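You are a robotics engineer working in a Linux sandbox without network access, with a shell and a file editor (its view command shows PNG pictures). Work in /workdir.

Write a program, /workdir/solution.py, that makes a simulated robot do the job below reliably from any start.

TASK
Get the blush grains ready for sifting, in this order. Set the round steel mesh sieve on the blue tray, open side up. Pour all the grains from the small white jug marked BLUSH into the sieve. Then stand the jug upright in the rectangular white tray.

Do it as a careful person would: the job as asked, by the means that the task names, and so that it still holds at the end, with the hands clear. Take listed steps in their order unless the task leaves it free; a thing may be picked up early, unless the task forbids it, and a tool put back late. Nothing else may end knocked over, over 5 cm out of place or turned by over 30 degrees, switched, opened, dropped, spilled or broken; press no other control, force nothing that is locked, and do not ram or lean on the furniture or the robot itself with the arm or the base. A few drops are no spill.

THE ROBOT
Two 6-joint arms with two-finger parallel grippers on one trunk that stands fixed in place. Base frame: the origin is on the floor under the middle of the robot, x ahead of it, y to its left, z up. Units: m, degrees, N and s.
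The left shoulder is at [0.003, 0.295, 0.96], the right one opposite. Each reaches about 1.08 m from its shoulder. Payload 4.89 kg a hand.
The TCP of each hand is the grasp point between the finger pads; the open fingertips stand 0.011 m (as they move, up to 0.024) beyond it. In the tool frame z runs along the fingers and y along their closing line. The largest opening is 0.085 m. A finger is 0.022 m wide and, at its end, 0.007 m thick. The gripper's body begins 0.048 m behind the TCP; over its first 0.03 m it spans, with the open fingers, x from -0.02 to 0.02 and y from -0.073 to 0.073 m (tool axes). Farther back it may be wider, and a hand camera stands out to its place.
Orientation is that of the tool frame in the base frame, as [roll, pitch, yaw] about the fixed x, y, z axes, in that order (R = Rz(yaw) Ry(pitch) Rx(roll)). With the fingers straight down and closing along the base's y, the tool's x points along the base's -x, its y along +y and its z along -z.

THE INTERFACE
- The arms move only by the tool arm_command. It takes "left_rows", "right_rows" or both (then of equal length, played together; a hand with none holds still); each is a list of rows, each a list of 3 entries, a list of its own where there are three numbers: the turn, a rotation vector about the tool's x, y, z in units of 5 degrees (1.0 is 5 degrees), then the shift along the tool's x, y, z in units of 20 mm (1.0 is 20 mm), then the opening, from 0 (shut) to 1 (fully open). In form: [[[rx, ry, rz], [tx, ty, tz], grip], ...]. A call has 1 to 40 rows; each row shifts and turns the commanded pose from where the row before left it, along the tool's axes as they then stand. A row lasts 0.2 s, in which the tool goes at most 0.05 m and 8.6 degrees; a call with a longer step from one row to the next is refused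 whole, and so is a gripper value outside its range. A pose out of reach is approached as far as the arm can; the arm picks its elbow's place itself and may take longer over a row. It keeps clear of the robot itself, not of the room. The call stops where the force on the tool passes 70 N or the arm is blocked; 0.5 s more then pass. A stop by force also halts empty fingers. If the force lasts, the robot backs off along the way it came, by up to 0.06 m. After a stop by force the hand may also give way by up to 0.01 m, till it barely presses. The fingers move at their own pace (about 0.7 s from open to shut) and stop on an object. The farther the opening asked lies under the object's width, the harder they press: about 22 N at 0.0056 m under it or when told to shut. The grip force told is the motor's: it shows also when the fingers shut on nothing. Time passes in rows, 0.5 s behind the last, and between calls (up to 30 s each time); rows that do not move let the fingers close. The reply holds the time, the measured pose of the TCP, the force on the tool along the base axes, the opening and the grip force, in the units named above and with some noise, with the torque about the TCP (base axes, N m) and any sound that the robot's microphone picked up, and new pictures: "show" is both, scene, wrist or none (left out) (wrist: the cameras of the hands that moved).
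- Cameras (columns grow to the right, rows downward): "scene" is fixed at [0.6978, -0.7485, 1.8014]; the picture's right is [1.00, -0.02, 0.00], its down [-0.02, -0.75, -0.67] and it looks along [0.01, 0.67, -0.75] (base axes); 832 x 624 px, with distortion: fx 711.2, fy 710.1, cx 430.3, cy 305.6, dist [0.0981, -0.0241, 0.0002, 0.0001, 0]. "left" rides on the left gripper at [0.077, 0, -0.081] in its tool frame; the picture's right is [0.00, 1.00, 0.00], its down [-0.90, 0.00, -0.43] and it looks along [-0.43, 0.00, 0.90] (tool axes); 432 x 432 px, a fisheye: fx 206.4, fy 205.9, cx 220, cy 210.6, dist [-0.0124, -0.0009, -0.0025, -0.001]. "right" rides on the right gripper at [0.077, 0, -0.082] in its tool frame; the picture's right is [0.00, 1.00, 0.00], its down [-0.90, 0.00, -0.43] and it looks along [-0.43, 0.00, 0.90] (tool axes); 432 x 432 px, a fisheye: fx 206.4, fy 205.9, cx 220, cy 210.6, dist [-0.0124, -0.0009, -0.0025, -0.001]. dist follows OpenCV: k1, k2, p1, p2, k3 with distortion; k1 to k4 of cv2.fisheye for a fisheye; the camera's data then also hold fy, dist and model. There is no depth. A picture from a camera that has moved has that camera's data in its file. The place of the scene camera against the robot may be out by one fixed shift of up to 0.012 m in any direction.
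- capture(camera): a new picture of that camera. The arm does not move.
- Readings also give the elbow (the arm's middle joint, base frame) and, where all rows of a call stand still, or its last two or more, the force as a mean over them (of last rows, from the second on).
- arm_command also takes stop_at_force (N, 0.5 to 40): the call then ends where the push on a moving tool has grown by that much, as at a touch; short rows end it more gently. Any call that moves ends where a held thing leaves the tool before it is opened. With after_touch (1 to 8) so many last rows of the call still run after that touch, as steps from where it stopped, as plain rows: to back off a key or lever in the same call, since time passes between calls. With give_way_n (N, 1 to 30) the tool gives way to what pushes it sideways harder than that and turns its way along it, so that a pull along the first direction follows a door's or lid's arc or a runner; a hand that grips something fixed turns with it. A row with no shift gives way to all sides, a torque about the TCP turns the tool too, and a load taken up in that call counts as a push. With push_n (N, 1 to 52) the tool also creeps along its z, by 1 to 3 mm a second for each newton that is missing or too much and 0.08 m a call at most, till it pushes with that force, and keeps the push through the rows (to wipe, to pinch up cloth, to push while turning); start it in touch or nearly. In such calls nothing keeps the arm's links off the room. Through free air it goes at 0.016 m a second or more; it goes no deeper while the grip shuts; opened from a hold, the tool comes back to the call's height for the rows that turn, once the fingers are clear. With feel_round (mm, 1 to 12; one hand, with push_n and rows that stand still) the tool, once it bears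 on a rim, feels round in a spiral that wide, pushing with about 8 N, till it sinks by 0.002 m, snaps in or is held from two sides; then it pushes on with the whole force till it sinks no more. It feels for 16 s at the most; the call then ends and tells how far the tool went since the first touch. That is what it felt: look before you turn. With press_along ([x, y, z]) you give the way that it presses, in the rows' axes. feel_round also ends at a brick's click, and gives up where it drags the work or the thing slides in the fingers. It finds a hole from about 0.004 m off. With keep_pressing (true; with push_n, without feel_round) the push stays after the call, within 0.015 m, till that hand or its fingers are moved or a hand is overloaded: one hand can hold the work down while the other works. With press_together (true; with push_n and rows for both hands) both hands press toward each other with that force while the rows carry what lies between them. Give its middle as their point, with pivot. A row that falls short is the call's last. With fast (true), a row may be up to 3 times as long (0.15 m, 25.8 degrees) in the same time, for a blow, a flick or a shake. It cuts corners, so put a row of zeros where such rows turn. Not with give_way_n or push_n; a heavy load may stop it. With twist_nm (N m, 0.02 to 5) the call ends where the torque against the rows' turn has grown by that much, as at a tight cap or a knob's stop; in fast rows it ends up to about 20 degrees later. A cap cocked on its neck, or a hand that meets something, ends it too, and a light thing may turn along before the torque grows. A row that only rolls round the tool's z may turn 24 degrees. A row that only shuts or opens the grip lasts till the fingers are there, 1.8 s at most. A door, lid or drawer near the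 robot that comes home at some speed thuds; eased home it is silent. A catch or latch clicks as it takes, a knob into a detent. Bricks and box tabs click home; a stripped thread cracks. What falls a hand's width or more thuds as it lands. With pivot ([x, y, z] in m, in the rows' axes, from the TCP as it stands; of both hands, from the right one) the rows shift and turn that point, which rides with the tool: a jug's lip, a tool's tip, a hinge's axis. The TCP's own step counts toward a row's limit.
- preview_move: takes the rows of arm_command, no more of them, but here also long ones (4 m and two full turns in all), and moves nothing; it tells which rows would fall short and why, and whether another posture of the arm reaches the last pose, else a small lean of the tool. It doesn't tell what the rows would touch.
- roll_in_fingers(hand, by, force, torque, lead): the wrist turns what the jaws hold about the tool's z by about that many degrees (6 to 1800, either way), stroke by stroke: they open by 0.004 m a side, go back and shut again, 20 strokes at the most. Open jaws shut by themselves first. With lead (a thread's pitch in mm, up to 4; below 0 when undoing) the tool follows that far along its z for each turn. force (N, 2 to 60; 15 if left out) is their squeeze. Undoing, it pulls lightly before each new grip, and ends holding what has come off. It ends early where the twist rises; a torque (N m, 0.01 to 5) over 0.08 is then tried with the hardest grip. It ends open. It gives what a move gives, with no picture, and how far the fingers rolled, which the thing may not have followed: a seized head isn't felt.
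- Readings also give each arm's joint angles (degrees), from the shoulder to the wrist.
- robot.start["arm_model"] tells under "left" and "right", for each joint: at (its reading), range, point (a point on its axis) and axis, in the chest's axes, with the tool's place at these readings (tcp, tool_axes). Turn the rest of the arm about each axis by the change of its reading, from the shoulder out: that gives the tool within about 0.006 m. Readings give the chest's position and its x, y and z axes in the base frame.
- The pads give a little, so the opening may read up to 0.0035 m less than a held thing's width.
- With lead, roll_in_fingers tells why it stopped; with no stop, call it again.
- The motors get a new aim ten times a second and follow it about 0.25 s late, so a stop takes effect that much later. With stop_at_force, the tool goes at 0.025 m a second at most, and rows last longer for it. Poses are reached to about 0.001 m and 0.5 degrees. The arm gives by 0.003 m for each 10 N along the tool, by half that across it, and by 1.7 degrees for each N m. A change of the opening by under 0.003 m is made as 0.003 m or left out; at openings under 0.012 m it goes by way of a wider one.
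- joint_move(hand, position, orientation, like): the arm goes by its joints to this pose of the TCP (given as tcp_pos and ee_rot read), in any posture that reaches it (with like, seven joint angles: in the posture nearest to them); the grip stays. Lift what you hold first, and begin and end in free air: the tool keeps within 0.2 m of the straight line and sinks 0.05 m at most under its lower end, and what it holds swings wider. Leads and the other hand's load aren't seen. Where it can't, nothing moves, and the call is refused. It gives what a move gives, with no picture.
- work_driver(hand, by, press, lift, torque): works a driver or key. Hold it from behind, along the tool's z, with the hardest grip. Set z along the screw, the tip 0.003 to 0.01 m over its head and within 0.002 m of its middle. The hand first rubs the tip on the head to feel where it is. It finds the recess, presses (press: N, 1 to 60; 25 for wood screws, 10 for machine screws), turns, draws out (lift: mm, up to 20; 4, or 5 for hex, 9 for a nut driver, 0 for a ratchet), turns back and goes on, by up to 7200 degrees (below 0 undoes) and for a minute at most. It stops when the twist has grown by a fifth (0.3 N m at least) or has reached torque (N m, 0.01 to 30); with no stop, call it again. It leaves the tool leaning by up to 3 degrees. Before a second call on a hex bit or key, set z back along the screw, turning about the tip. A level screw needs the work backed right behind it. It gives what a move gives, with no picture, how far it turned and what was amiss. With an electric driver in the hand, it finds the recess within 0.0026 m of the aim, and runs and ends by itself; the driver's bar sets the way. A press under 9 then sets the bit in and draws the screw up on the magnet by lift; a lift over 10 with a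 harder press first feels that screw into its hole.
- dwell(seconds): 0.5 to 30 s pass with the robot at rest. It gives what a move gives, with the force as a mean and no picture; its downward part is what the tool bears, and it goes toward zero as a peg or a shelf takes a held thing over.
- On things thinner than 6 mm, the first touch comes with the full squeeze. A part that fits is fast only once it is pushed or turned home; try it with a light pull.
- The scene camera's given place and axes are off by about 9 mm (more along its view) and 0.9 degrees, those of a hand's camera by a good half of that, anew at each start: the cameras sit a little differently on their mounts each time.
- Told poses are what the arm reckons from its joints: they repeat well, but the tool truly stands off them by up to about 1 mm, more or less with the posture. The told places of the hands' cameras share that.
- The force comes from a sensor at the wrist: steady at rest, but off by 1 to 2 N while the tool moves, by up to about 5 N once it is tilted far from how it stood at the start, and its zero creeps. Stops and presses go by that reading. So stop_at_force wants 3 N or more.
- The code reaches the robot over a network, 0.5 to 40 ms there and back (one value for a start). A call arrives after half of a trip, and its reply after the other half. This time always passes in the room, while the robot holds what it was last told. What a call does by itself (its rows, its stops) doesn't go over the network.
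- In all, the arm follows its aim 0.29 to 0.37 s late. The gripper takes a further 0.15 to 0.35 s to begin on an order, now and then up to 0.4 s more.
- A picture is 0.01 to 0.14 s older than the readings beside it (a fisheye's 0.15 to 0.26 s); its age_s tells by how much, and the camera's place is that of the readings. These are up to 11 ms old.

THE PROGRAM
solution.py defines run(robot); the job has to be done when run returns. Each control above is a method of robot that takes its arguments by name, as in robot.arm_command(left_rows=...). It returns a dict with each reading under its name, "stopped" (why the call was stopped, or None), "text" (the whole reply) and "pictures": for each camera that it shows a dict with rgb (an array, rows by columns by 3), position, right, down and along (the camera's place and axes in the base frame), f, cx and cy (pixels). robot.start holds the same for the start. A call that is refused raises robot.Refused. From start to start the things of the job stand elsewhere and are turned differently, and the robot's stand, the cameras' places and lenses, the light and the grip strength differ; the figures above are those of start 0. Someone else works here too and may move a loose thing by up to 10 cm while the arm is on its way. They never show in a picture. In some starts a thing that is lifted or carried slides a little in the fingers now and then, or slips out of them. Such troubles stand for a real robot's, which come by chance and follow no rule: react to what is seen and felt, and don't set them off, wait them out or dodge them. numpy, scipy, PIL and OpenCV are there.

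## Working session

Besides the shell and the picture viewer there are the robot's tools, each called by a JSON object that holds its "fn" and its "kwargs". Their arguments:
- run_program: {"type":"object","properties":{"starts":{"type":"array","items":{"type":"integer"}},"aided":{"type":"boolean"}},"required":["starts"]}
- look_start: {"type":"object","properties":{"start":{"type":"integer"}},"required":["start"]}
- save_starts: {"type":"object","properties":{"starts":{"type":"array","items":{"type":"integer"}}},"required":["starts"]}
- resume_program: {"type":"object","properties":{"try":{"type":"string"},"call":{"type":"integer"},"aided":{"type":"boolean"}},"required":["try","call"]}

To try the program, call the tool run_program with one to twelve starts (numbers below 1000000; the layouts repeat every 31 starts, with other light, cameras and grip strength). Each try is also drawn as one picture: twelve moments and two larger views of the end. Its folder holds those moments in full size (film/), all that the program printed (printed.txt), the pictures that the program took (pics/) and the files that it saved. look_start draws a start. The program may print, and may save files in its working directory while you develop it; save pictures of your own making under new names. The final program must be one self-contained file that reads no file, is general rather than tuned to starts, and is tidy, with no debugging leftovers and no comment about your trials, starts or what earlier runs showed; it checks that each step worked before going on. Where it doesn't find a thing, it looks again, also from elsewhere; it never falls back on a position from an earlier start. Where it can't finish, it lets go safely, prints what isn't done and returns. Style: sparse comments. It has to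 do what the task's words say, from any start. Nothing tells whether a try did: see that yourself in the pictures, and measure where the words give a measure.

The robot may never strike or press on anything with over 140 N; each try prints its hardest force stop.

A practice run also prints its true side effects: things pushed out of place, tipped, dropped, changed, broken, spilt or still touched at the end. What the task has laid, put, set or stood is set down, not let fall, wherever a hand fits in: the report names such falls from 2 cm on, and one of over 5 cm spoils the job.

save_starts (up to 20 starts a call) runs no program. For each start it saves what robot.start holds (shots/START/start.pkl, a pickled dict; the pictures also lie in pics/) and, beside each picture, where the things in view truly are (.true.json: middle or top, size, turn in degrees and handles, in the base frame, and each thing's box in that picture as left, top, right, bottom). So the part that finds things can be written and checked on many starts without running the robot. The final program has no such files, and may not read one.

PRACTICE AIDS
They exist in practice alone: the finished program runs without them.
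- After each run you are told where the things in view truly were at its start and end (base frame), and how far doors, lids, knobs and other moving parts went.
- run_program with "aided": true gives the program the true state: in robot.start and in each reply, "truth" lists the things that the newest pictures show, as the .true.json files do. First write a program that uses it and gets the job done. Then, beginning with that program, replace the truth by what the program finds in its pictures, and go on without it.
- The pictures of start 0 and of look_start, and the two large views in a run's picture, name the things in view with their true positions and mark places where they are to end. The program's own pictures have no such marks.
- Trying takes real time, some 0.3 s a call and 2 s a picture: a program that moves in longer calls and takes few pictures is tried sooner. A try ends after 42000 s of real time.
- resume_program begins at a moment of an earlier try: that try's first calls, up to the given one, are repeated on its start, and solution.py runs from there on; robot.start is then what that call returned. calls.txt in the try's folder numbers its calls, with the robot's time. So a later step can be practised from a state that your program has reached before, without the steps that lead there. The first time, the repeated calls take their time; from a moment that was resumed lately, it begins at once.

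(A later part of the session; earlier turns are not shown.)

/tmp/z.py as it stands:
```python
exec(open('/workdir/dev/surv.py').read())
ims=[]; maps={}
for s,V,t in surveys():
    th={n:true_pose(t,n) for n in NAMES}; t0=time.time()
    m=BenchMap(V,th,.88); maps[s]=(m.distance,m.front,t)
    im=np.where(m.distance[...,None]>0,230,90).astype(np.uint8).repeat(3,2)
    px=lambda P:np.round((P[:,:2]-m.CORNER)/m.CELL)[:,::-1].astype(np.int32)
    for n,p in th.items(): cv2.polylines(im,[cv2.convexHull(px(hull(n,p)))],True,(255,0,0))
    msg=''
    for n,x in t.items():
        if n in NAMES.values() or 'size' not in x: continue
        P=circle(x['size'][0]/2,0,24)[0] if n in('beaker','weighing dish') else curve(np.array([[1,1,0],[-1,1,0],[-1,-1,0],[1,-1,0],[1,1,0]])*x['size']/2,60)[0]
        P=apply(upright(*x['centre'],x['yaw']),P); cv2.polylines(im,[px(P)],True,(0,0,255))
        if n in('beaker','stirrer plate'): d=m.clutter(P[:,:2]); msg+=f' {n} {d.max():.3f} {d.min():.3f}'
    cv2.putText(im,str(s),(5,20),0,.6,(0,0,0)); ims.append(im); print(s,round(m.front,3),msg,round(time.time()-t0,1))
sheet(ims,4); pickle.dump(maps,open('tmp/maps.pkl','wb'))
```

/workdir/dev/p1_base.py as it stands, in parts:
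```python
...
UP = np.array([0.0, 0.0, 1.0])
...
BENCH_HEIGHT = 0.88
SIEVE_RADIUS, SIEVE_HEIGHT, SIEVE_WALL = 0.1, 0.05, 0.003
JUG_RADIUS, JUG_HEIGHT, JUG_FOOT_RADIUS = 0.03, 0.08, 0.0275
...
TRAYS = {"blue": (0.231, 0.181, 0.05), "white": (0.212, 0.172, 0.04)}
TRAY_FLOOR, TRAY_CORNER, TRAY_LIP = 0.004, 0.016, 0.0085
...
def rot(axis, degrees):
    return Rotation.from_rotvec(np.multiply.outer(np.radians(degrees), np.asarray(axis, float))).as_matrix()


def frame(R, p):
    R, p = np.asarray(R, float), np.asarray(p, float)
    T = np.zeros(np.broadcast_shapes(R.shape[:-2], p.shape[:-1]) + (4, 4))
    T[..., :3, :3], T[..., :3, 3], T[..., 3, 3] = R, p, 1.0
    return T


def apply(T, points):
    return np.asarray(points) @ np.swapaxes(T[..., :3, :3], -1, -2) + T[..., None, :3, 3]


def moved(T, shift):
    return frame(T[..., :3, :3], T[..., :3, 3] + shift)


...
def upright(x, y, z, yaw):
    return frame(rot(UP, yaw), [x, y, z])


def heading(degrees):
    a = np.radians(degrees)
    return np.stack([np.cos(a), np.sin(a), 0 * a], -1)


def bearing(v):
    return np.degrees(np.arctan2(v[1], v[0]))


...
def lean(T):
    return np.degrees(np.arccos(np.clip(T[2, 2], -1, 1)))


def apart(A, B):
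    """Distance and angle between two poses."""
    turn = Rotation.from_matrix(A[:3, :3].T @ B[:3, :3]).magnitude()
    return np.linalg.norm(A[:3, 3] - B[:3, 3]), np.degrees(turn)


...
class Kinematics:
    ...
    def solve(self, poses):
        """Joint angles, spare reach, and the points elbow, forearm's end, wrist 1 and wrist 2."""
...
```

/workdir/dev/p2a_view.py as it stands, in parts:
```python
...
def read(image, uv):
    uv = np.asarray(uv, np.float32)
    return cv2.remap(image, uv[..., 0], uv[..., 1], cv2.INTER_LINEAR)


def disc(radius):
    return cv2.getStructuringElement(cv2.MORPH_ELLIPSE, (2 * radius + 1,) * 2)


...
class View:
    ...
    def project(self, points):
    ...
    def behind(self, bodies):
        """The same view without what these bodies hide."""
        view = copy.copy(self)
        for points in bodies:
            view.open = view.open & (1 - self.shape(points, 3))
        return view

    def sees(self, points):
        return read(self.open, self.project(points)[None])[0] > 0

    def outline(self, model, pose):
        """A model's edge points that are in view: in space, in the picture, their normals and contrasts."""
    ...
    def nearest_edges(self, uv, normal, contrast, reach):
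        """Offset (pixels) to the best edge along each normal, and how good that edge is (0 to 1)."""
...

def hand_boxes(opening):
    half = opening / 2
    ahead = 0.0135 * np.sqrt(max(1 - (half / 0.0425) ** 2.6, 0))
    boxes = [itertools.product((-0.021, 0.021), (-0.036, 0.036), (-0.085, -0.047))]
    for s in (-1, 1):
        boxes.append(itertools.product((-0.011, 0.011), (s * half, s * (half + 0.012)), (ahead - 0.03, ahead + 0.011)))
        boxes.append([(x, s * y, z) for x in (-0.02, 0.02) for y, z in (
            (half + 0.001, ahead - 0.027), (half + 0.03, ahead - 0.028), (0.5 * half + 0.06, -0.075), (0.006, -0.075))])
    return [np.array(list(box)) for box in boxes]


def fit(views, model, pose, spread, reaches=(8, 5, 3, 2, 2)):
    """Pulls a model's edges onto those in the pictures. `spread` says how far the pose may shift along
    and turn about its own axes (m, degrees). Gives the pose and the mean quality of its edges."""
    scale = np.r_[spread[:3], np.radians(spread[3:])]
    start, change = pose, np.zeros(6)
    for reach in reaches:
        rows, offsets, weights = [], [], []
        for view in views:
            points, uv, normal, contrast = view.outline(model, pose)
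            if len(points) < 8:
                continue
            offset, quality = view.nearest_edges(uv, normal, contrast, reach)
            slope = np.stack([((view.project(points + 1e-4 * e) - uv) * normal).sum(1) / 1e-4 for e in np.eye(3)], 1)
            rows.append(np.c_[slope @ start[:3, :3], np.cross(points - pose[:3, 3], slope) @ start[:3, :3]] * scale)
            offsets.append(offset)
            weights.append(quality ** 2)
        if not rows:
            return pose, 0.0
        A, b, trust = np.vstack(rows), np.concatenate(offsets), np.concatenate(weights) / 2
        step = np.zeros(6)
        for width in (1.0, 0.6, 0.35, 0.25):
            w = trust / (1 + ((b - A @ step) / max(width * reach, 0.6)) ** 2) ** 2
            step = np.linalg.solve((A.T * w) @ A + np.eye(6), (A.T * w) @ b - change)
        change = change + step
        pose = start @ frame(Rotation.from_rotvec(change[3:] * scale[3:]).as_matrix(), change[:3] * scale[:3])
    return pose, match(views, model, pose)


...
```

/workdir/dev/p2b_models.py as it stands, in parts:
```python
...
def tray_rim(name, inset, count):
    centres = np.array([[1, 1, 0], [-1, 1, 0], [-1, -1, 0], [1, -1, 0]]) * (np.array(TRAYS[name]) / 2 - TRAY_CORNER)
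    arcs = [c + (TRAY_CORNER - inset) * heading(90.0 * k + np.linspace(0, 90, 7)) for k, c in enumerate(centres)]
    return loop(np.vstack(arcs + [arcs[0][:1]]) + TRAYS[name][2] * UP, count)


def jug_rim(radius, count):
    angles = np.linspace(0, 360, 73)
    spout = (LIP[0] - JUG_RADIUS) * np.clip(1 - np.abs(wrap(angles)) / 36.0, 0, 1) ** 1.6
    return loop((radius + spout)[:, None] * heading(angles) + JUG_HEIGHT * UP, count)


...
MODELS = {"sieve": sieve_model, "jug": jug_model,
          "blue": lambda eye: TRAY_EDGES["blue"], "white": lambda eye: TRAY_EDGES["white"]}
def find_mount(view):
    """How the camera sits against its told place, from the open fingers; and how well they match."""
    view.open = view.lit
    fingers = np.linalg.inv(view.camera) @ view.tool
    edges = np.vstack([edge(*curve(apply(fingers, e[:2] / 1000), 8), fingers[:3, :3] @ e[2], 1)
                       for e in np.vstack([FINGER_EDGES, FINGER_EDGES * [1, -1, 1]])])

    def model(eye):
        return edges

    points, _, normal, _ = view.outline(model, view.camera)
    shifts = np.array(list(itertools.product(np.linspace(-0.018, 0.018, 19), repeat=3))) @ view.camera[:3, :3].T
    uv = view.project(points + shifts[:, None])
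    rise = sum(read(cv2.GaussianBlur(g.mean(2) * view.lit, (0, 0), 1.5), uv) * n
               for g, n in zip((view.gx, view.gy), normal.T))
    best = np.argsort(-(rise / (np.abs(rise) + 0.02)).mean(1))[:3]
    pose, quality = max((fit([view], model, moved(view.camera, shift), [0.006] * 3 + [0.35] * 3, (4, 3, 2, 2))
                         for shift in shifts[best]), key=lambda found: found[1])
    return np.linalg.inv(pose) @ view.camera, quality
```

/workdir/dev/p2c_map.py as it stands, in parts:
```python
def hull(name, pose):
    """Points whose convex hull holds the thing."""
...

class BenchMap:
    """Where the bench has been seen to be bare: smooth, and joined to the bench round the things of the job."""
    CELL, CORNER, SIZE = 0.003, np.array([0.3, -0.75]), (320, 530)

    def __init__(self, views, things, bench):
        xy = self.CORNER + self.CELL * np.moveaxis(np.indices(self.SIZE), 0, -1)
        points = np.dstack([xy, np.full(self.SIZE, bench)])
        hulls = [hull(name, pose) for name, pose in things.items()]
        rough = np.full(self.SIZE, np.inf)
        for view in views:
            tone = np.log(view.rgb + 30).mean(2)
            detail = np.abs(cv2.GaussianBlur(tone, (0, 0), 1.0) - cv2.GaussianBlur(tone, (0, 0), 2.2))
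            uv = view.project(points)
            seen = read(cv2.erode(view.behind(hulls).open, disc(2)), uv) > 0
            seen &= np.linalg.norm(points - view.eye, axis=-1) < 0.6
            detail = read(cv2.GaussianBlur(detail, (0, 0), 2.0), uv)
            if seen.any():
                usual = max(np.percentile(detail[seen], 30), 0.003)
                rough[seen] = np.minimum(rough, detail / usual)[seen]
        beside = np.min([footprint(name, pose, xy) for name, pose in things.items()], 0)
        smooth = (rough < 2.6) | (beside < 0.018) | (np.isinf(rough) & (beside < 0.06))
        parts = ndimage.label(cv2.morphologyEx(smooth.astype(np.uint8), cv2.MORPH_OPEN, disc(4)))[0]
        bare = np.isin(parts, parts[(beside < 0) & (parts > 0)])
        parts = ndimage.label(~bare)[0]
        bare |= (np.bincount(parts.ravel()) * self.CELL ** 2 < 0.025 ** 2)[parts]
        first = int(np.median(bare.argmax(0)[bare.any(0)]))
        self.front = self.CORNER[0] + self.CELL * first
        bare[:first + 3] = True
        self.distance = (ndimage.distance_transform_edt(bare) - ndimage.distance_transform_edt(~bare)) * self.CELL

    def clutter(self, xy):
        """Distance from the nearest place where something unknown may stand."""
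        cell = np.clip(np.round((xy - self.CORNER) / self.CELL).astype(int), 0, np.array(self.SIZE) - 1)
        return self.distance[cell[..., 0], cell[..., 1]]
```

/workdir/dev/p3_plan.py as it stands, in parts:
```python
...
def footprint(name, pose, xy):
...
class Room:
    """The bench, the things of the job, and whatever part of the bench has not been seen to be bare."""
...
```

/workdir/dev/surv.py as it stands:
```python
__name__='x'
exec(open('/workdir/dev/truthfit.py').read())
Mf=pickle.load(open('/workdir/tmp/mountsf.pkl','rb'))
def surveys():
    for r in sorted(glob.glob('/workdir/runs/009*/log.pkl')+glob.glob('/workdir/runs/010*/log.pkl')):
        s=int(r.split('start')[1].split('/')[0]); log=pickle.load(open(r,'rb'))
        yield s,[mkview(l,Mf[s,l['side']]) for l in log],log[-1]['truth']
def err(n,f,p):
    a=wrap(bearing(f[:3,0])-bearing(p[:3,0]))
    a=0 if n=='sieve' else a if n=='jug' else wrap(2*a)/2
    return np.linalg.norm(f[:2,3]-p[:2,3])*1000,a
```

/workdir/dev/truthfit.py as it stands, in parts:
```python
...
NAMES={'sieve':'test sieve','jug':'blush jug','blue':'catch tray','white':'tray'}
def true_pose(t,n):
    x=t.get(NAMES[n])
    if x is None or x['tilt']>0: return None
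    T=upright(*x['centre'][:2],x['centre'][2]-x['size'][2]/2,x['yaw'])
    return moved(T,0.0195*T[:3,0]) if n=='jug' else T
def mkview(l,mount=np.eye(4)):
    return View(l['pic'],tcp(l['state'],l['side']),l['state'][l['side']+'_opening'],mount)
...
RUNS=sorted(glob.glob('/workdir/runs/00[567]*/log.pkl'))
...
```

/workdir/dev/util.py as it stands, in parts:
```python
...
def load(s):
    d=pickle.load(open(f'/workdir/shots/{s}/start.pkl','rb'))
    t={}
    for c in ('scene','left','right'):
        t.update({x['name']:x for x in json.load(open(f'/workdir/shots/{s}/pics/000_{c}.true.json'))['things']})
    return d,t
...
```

View /workdir/tmp/a.png

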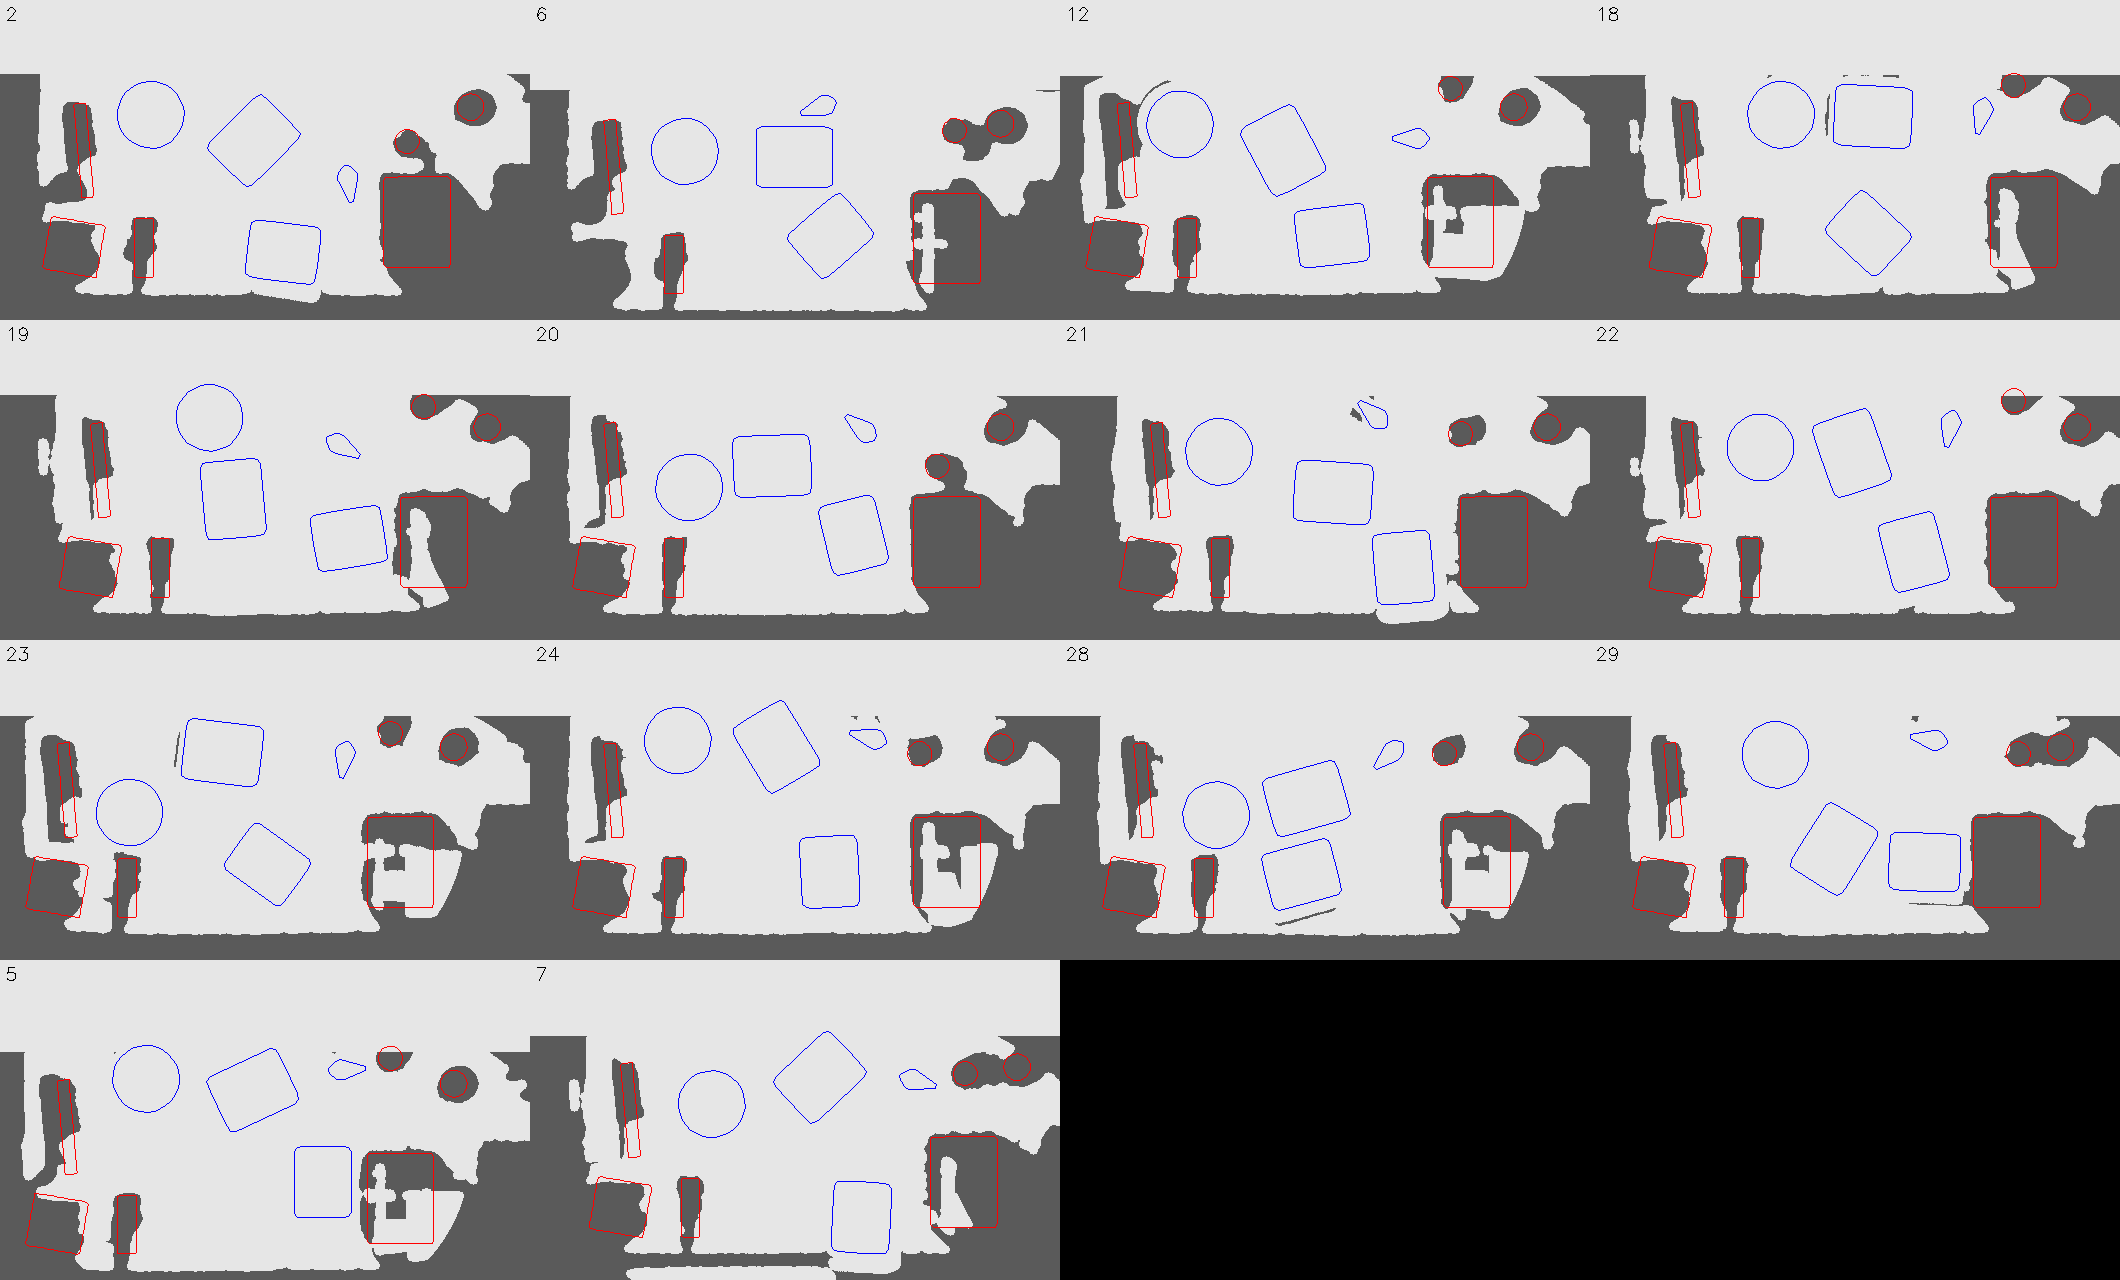

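```bash
cd /workdir && python3 - <<'E'
p=open('dev/p2c_map.py').read()
a=p.index('        smooth = (rough'); b=p.index('    def clutter')
p=p[:a]+'''        smooth = (rough < 2.4) | (beside < 0.018) | (np.isinf(rough) & (beside < 0.06))
        parts = ndimage.label(opened(smooth, 10))[0]
        bare = np.isin(parts, parts[(beside < 0) & (parts > 0)]) | (beside < 0.018)
        bare = ndimage.binary_dilation(bare, iterations=8, mask=opened(smooth, 3))
        first = int(np.median(bare.argmax(0)[bare.any(0)]))
        self.front = self.CORNER[0] + self.CELL * first
        bare[:first + 4] = True
        bare = ~opened(~bare, 4)
        bare[max(first - 7, 0):first + 8] &= bare[first + 8]  # things may reach up to the bench's front edge
        self.distance = (ndimage.distance_transform_edt(bare) - ndimage.distance_transform_edt(~bare)) * self.CELL

'''+p[b:]
p=p.replace('''class BenchMap:''','''def opened(mask, radius):
    return cv2.morphologyEx(mask.astype(np.uint8), cv2.MORPH_OPEN, disc(radius)) > 0


class BenchMap:''')
open('dev/p2c_map.py','w').write(p)
E
time python3 /tmp/z.py
```

```text
2 0.513  beaker 0.012 -0.036 stirrer plate 0.003 -0.178 0.2
6 0.561  beaker 0.004 -0.036 stirrer plate 0.003 -0.187 0.1
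12 0.519  beaker 0.011 -0.039 stirrer plate 0.017 -0.168 0.2
18 0.516  beaker -0.003 -0.039 stirrer plate 0.060 -0.128 0.1
19 0.516  beaker -0.003 -0.044 stirrer plate 0.019 -0.176 0.2
20 0.519  beaker 0.004 -0.043 stirrer plate 0.003 -0.189 0.1
21 0.522  beaker 0.011 -0.039 stirrer plate -0.006 -0.210 0.1
22 0.519  beaker -0.003 -0.033 stirrer plate -0.004 -0.182 0.1
23 0.519  beaker 0.003 -0.042 stirrer plate 0.009 -0.183 0.2
24 0.519  beaker 0.006 -0.036 stirrer plate 0.003 -0.174 0.1
28 0.519  beaker 0.004 -0.033 stirrer plate 0.003 -0.175 0.1
29 0.519  beaker 0.007 -0.047 stirrer plate -0.006 -0.187 0.1
5 0.567  beaker -0.006 -0.027 stirrer plate 0.009 -0.168 0.1
7 0.519  beaker -0.007 -0.047 stirrer plate 0.015 -0.182 0.1
real	0m12.401s
user	0m12.172s
sys	0m0.398s
```

View /workdir/tmp/a.png

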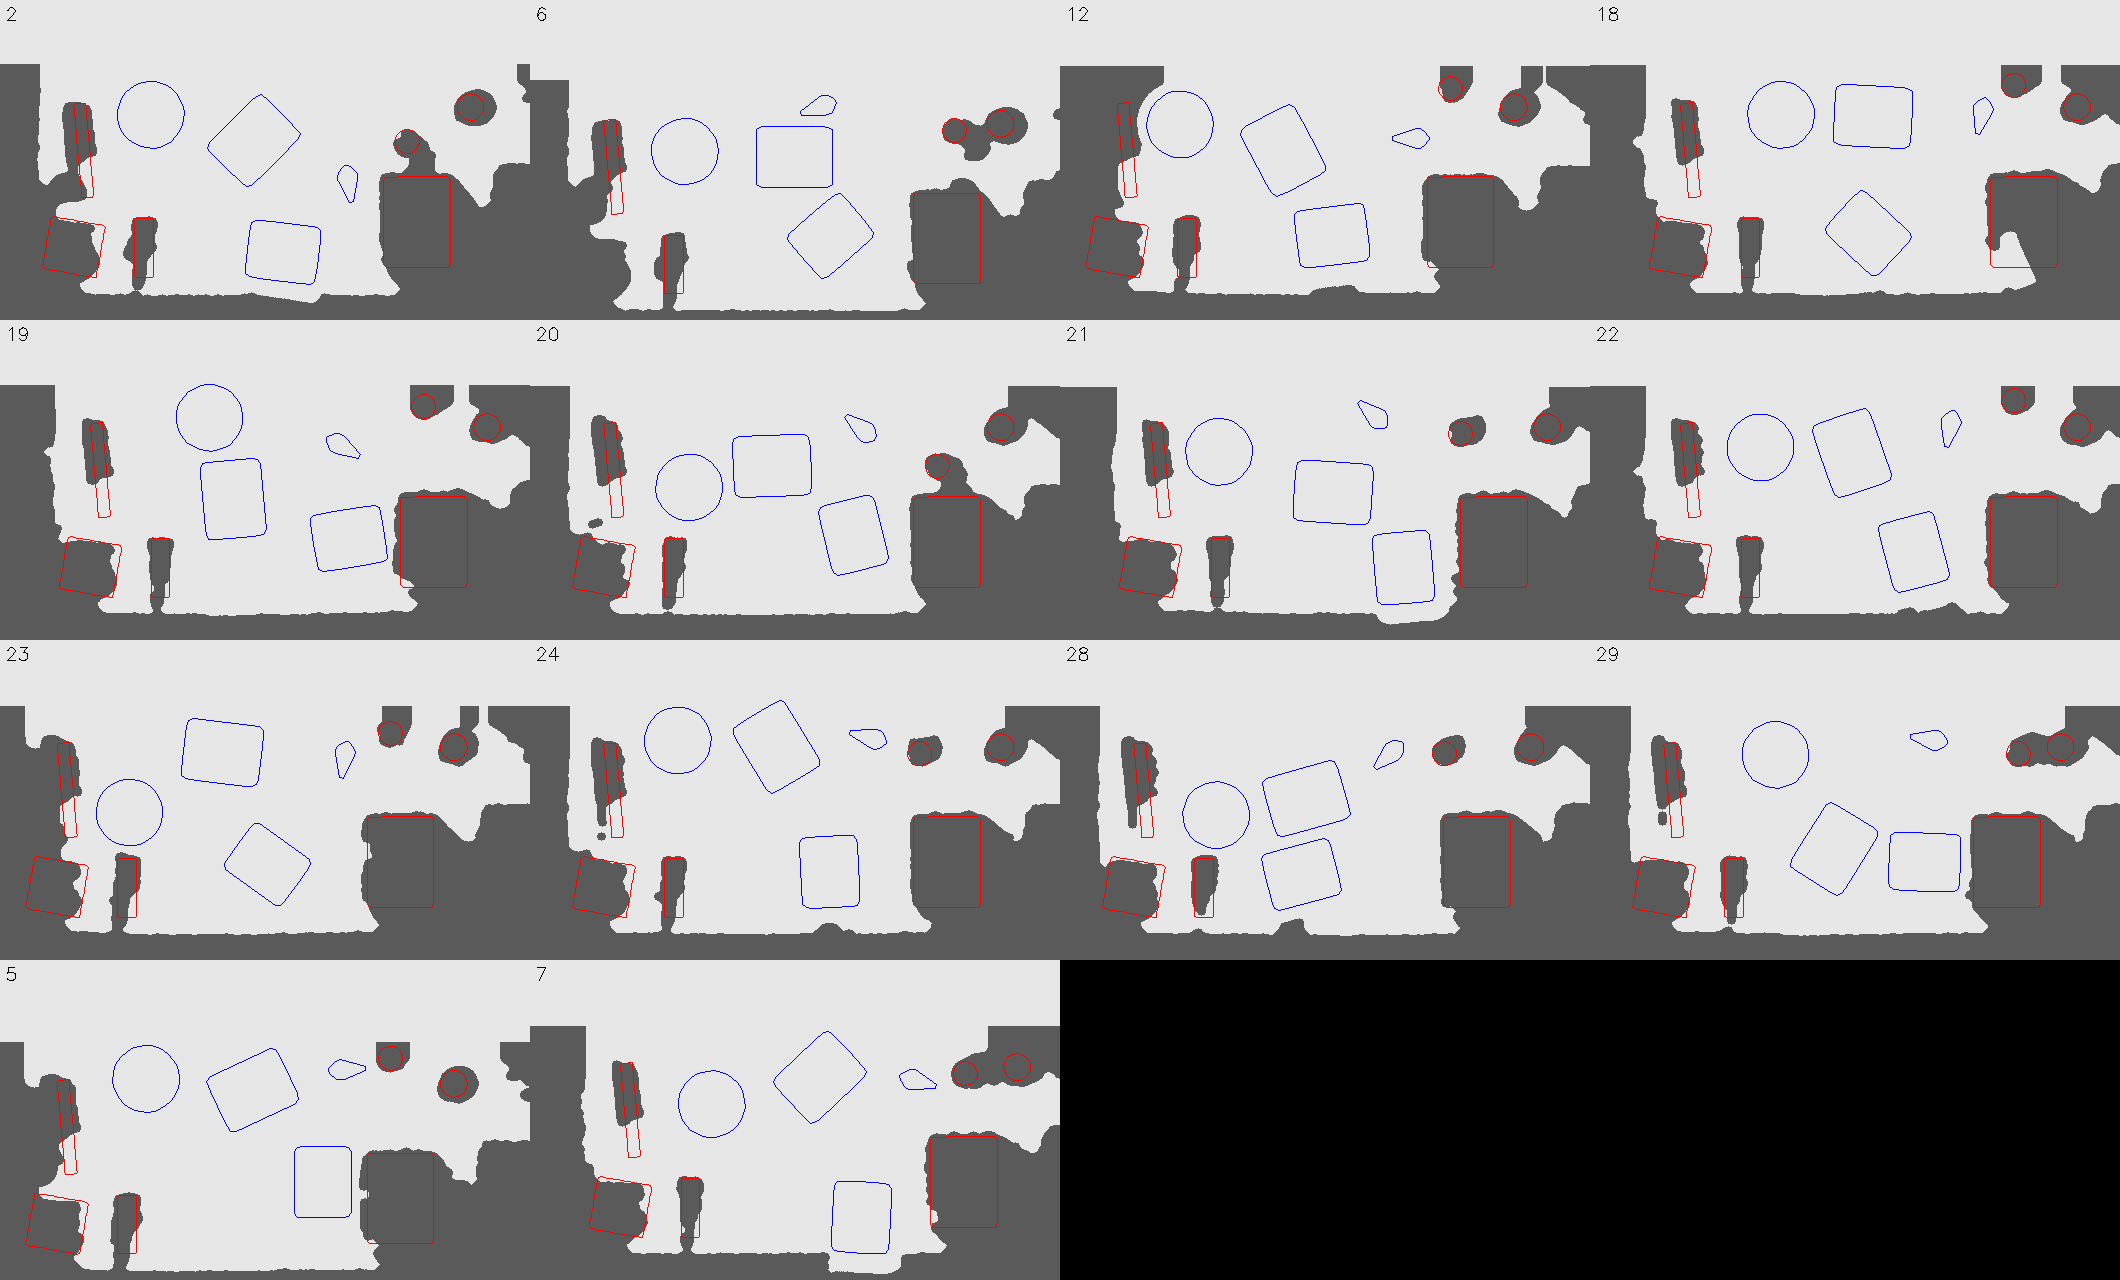

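```bash
cd /workdir && python3 - <<'E'
p=open('dev/p2a_view.py').read()
a=p.index('def fit(')
p=p[:a]+'''def nudges(about, changes):
    """Base-frame motions that shift and turn (m, radians) along the axes of the frame `about`."""
    changes = np.asarray(changes)
    return about @ frame(Rotation.from_rotvec(changes[..., 3:]).as_matrix(), changes[..., :3]) @ np.linalg.inv(about)


def fit(views, model, pose, spread, about=None, reaches=(8, 5, 3, 2, 2)):
    """Pulls a model's edges onto those in the pictures. `spread` says how far it may shift along and turn about
    the axes of `about` (m, degrees). Gives the pose and the mean quality of its edges."""
    about = frame(np.eye(3), pose[:3, 3]) if about is None else about
    axes, scale = about[:3, :3], np.r_[spread[:3], np.radians(spread[3:])]
    start, change = pose, np.zeros(6)
    for reach in reaches:
        pivot = apply(about, change[:3] * scale[:3])
        rows, offsets, weights = [], [], []
        for view in views:
            points, uv, normal, contrast = view.outline(model, pose)
            if len(points) < 8:
                continue
            offset, quality = view.nearest_edges(uv, normal, contrast, reach)
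            slope = np.stack([((view.project(points + 1e-4 * e) - uv) * normal).sum(1) / 1e-4 for e in np.eye(3)], 1)
            rows.append(np.c_[slope @ axes, np.cross(points - pivot, slope) @ axes] * scale)
            offsets.append(offset)
            weights.append(quality ** 2)
        if not rows:
            return pose, 0.0
        A, b, trust = np.vstack(rows), np.concatenate(offsets), np.concatenate(weights) / 2
        step = np.zeros(6)
        for width in (1.0, 0.6, 0.35, 0.25):
            w = trust / (1 + ((b - A @ step) / max(width * reach, 0.6)) ** 2) ** 2
            step = np.linalg.solve((A.T * w) @ A + np.eye(6), (A.T * w) @ b - change)
        change = change + step
        pose = nudges(about, change * scale) @ start
    qualities = np.concatenate([view.match(model, pose) for view in views])
    return pose, qualities.sum() / max(len(qualities), 50)


def scan(views, model, shapes, centres, tile):
    """Coarse search: tries each shape (a pose at x = y = 0) all over each tile. The tiles' best poses, best first."""
    spots = np.array([[x, y, 0] for x, y in itertools.product((np.arange(13) - 6) * tile / 13, repeat=2)])
    found = []
    for centre in centres:
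        middle = centre + shapes[0][:3, 3]
        seen = [view.sees(middle + spots * 0.2 / tile).mean() / np.linalg.norm(middle - view.eye) ** 2 for view in views]
        scores = np.zeros((len(shapes), len(spots)))
        for score, shape in zip(scores, shapes):
            count = 0
            for view in (views[k] for k in np.argsort(seen)[::-1][:2] if seen[k] > 0):
                points, _, normal, _ = (a[::3] for a in view.outline(model, moved(shape, centre)))
                score += view.rough_match(points + spots[:, None], normal)
                count += len(points)
            score /= count + 15
        k, at = np.unravel_index(scores.argmax(), scores.shape)
        found.append((scores.max(), moved(shapes[k], centre + spots[at])))
    return [pose for _, pose in sorted(found, key=lambda f: -f[0])]
'''
p=p.replace('''

def hand_boxes(''','''
    def match(self, model, pose):
        _, uv, normal, contrast = self.outline(model, pose)
        return self.nearest_edges(uv, normal, contrast, 1.5)[1] if len(uv) else np.zeros(0)

    def rough_match(self, point_sets, normal):
        uv = np.round(self.project(point_sets)).astype(int)
        u, v = (np.clip(uv[..., k], 0, self.field.shape[2 - k] - 1) for k in (0, 1))
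        return self.field[np.round(bearing(normal.T) / 15).astype(int) % 12, v, u].sum(1)

    def colours(self, points):
        uv = self.project(points)[None]
        return read(self.rgb, uv)[0][read(self.open, uv)[0] > 0]


def hand_boxes(''')
open('dev/p2a_view.py','w').write(p)
p=open('dev/p2b_models.py').read()
p=p.replace("[0.006] * 3 + [0.35] * 3, (4, 3, 2, 2))\n                         for shift in shifts[best])","[0.006] * 3 + [0.35] * 3, view.camera,\n                             (4, 3, 2, 2)) for shift in shifts[best])")
open('dev/p2b_models.py','w').write(p)
p=open('dev/p2c_map.py').read()
p=p.replace("return self.distance[cell[..., 0], cell[..., 1]]","return self.distance[cell[..., 0], cell[..., 1]] - 0.003")
open('dev/p2c_map.py','w').write(p)
E
cat > dev/p2d_eyes.py <<'E'


# ---------------------------------------------------------------- finding things

FLAT = (0.02, 0.02, 1e-5, 1e-3, 1e-3, 15.0)
FREE = (0.02, 0.02, 0.01, 8.0, 8.0, 15.0)
IN_HAND = {"sieve": (0.002, 0.001, 0.004, 2.5, 7.0, 4.0), "jug": (0.004, 0.001, 0.004, 1.0, 9.0, 1.5)}
FOUND = {"sieve": 0.36, "jug": 0.33, "blue": 0.36, "white": 0.4}
WHOLE_BENCH = [np.array([x, y, 0]) for x in np.arange(0.5, 1.15, 0.1) for y in np.arange(-0.6, 0.65, 0.1)]


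def standing(name, level):
    yaws = {"sieve": [0], "jug": range(0, 360, 20)}.get(name, range(0, 180, 5))
    return [upright(0, 0, level, yaw) for yaw in yaws]


def fallen(name, level):
    if name == "sieve":
        return [frame(rot(heading(axis), tilt), (level + SIEVE_RADIUS * np.sin(np.radians(tilt))) * UP)
                for tilt in (8, 15, 22, 30) for axis in range(0, 360, 20)]
    return [frame(rot(UP, yaw) @ rot([0, 1, 0], 88) @ rot(UP, roll), (level + JUG_FOOT_RADIUS) * UP)
            for yaw in range(0, 360, 15) for roll in (109, -109)]


def right_colour(name, pose, views):
    """The share of the thing's rim that has the thing's colour."""
    if name == "sieve":
        return 1.0
    rim = jug_rim(JUG_RADIUS - 0.001, 24)[0] if name == "jug" else tray_rim(name, TRAY_LIP / 2, 60)[0]
    rgb = np.vstack([view.colours(apply(pose, rim)) for view in views])
    blue = (rgb[:, 2] - rgb[:, 0]) / (rgb[:, 2] + rgb[:, 0] + 1) > 0.2
    return (blue == (name == "blue")).sum() / max(len(blue), 1)


class Scene:
    """Where the things of the job are, as the hand cameras have shown them."""

    def __init__(self):
        self.bench, self.things, self.map = BENCH_HEIGHT, {}, None

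    def room(self, *without):
        clutter = self.map.clutter if self.map else lambda xy: np.full(xy.shape[:-1], -1.0)
        return Room(self.bench, {k: v for k, v in self.things.items() if k not in without}, clutter)

    def levels(self, name):
        """Heights at which the thing may stand: the bench, the blue tray's rim, the sieve's mesh."""
        rim = self.bench + TRAYS["blue"][2]
        return {"sieve": [self.bench, rim], "jug": [self.bench, rim + 0.004]}.get(name, [self.bench])

    def refine(self, name, pose, views, spread):
        views = [view for view in views if np.linalg.norm(view.eye - pose[:3, 3]) < 0.55]
        if not views:
            return pose, 0.0
        pose, quality = fit(views, MODELS[name], pose, spread)
        return pose, quality * min(right_colour(name, pose, views) / 0.85, 1.0)

    def settle(self, name, pose, views):
        """Lets a found thing lean as it likes, and stands it flat again if it hardly does."""
        pose, quality = self.refine(name, pose, views, FREE)
        level = min(self.levels(name), key=lambda z: abs(z - pose[2, 3]))
        if "white" in self.things and name == "jug" and footprint("white", self.things["white"], pose[:2, 3]) < 0:
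            level = self.bench + TRAY_FLOOR
        if lean(pose) < (4 if name == "sieve" else 7) and abs(level - pose[2, 3]) < 0.01:
            flat, flat_quality = self.refine(name, upright(*pose[:2, 3], level, bearing(pose[:3, 0])), views, FLAT)
            if flat_quality > 0.8 * quality:
                return flat, flat_quality
        return pose, quality

    def locate(self, name, views, centres=WHOLE_BENCH, tile=0.1, held=()):
        """Searches the views for a thing and notes where it is. Tells whether it was found."""
        hiders = ("sieve", "jug") if name in TRAYS else held
        hulls = [hull(other, self.things[other]) for other in hiders if other in self.things]
        masked = [view.behind(hulls) for view in views]
        last = self.things.get(name)
        best = (None, 0.0) if last is None else self.refine(name, last, masked, FLAT if lean(last) < 1 else FREE)
        families = [(standing(name, level), FLAT) for level in self.levels(name)]
        if name not in TRAYS:
            families += [(fallen(name, level), FREE) for level in self.levels(name)[:2 if name == "jug" else 1]]
        for shapes, spread in families:
            if best[1] > (0.65 if name in TRAYS else 0.55):
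                break
            tries = [self.refine(name, pose, masked, spread) for pose in scan(views, MODELS[name], shapes, centres, tile)[:8]]
            best = max([best] + tries, key=lambda found: found[1])
        if name not in TRAYS and best[1] > 0.2:
            best = self.settle(name, best[0], masked)
        self.quality = best[1]
        if best[1] < FOUND[name]:
            return False
        self.things[name] = best[0]
        return True

    def track(self, name, view, held=()):
        """Looks for a thing in one near picture, round its last place."""
        x, y, z = self.things[name][:3, 3]
        tile = np.clip(0.3 * np.linalg.norm(view.eye - [x, y, z + 0.05]), 0.045, 0.1)
        steps = tile * np.arange(-round(0.12 / tile), round(0.12 / tile) + 1)
        return self.locate(name, [view], [np.array([x + a, y + b, 0]) for a in steps for b in steps], tile, held)

    def in_hand(self, name, view, hold):
        """Measures how a thing sits in the fingers now (the tool's pose in its frame); None if it is gone."""
        model, pose, spread = MODELS[name], view.tool @ np.linalg.inv(hold), IN_HAND[name]
        scale = np.r_[spread[:3], np.radians(spread[3:])]
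        slides = nudges(view.tool, np.random.default_rng(0).normal(size=(4000, 6)) * scale)
        points, _, normal, _ = (a[::2] for a in view.outline(model, pose))
        best = np.argsort(-view.rough_match(apply(slides, points), normal))[:6]
        pose, quality = max((fit([view], model, start, spread, view.tool, (5, 3, 2, 2)) for start in [pose, *(slides[best] @ pose)]),
                            key=lambda found: found[1])
        self.quality = quality
        if quality < FOUND[name]:
            return None
        self.things[name] = pose
        return np.linalg.inv(pose) @ view.tool
E
cat > /tmp/z.py <<'E'
exec(open('/workdir/dev/surv.py').read())
R={}
def centre(n,p): return apply(p,[0,0,.025] if n=='sieve' else [-.0195,0,.04] if n=='jug' else [0,0,TRAYS[n][2]/2])[0]
for r in RUNS:
    s=int(r.split('start')[1].split('/')[0]); hold={}
    for l in pickle.load(open(r,'rb')):
        if l['side']=='scene': continue
        tag=l['tag']; v=mkview(l,Mf[s,l['side']]); S=Scene()
        for n in ('sieve','jug'):
            if tag==n+' at': hold[n]=np.linalg.inv(true_pose(l['truth'],n))@v.tool; cur=n
        if tag in('sieve lifted','sieve over','sieve set','jug shut','jug lifted','jug over','jug set','lost') or tag.startswith('pour'):
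            h=S.in_hand(cur,v,hold[cur]); t=l['truth'][NAMES[cur]]
            if h is None: print(r[14:-8],tag,'gone',round(S.quality,2)); continue
            p=S.things[cur]; e=(centre(cur,p)-t['centre'])*1000
            k=tag if not tag[5:6].isdigit() else 'pour lo' if float(tag[5:])<80 else 'pour hi'
            R.setdefault(k,[]).append(np.r_[e,lean(p)-t['tilt'],S.quality])
            if np.linalg.norm(e)>5 or abs(lean(p)-t['tilt'])>3 or apart(h,hold[cur])[1]>5: print(r[14:-8],tag,e.round(1),round(lean(p),1),t['tilt'],'q %.2f'%S.quality,np.round(apart(h,hold[cur]),3))
for k in sorted(R):
    a=np.array(R[k]); print(k,len(a),'mean',a[:,:4].mean(0).round(1),'sd',a[:,:4].std(0).round(1),'q',a[:,4].min().round(2),a[:,4].mean().round(2))
E
time python3 /tmp/z.py
```

```text
005_start5 sieve lifted [2.9 1.4 0.4] 1.9 1 q 0.51 [3.000e-03 5.196e+00]
005_start5 sieve set [ 5.4 -0.8 -3.1] 0.6 0 q 0.41 [0.005 2.434]
006_start0 sieve lifted [1.6 1.1 0.3] 2.9 1 q 0.63 [3.00e-03 6.19e+00]
006_start1 sieve lifted [ 2.7  0.  -0.9] 1.0 1 q 0.57 [1.000e-03 6.851e+00]
006_start1 sieve over [3.  0.7 0.7] 1.8 1 q 0.54 [3.000e-03 7.177e+00]
006_start1 sieve set [2.6 0.5 0.3] 1.3 0 q 0.49 [2.000e-03 6.994e+00]
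006_start4 pour 98.0 [ 3.4  1.  -3.7] 94.3 98 q 0.65 [0.007 3.546]
006_start4 pour 106.0 [ 4.7  1.1 -3.4] 102.2 106 q 0.60 [0.007 3.666]
007_start0 pour 96.0 [ 3.4  0.4 -1.8] 92.2 96 q 0.63 [0.006 3.695]
007_start0 pour back [ 0.3 -0.4 -1.4] 55.0 57 q 0.77 [2.000e-03 5.022e+00]
007_start10 lost gone 0.2
007_start11 pour 10.0 [ 0.2  0.5 -0.3] 15.8 16 q 0.71 [1.000e-03 5.578e+00]
007_start11 pour 114.0 [ 0.4  1.1 -0.1] 119.6 120 q 0.53 [2.000e-03 5.514e+00]
007_start11 pour 118.0 [-0.1  0.4  0.1] 123.4 124 q 0.53 [1.000e-03 5.509e+00]
007_start11 pour 125.0 [0.  1.4 1.1] 130.7 131 q 0.53 [2.000e-03 5.587e+00]
007_start11 jug over [ 0.2 -0.5 -0.5] 13.5 13 q 0.55 [2.0000e-03 1.3909e+01]
007_start11 jug set [-0.5 -0.2 -1.1] 13.1 14 q 0.64 [2.0000e-03 1.3358e+01]
007_start15 lost [4.4 4.6 6.1] 4.8 0 q 0.44 [0.006 4.862]
007_start16 lost gone 0.24
007_start17 lost gone 0.11
007_start3 pour 125.0 [ 1.4 -3.8 -0.2] 121.8 125 q 0.42 [0.006 3.028]
007_start7 lost gone 0.14
007_start8 lost gone 0.17
jug lifted 9 mean [ 0.2  0.1 -0.4  0.5] sd [1.  1.  0.6 0.5] q 0.75 0.78
jug over 8 mean [ 1.2  0.  -0.4  1. ] sd [1.  0.9 0.7 1. ] q 0.55 0.61
jug set 8 mean [ 0.6  0.2 -0.4  0.8] sd [0.8 1.1 1.1 1.3] q 0.58 0.64
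jug shut 10 mean [0.  0.1 0.  0.9] sd [0.8 1.1 0.5 0.4] q 0.55 0.76
lost 1 mean [4.4 4.6 6.1 4.8] sd [0. 0. 0. 0.] q 0.44 0.44
pour back 8 mean [-0.2  0.1 -0.7 -1.1] sd [1.  1.  1.1 0.8] q 0.71 0.74
pour hi 36 mean [ 1.   0.4 -0.2 -1. ] sd [1.5 1.3 1.2 1.2] q 0.37 0.54
pour lo 10 mean [-0.1  0.4 -0.  -0.6] sd [0.6 0.9 0.9 0.5] q 0.71 0.75
sieve lifted 12 mean [ 2.5  1.2 -0.4  0.9] sd [0.6 1.  0.8 0.8] q 0.51 0.6
sieve over 11 mean [2.5 0.8 0.1 1.4] sd [0.7 1.2 0.7 0.6] q 0.43 0.57
sieve set 11 mean [ 2.7  0.4 -0.7  1.3] sd [1.3 1.  1.  0.7] q 0.41 0.56
real	0m28.896s
user	0m28.866s
sys	0m0.196s
```

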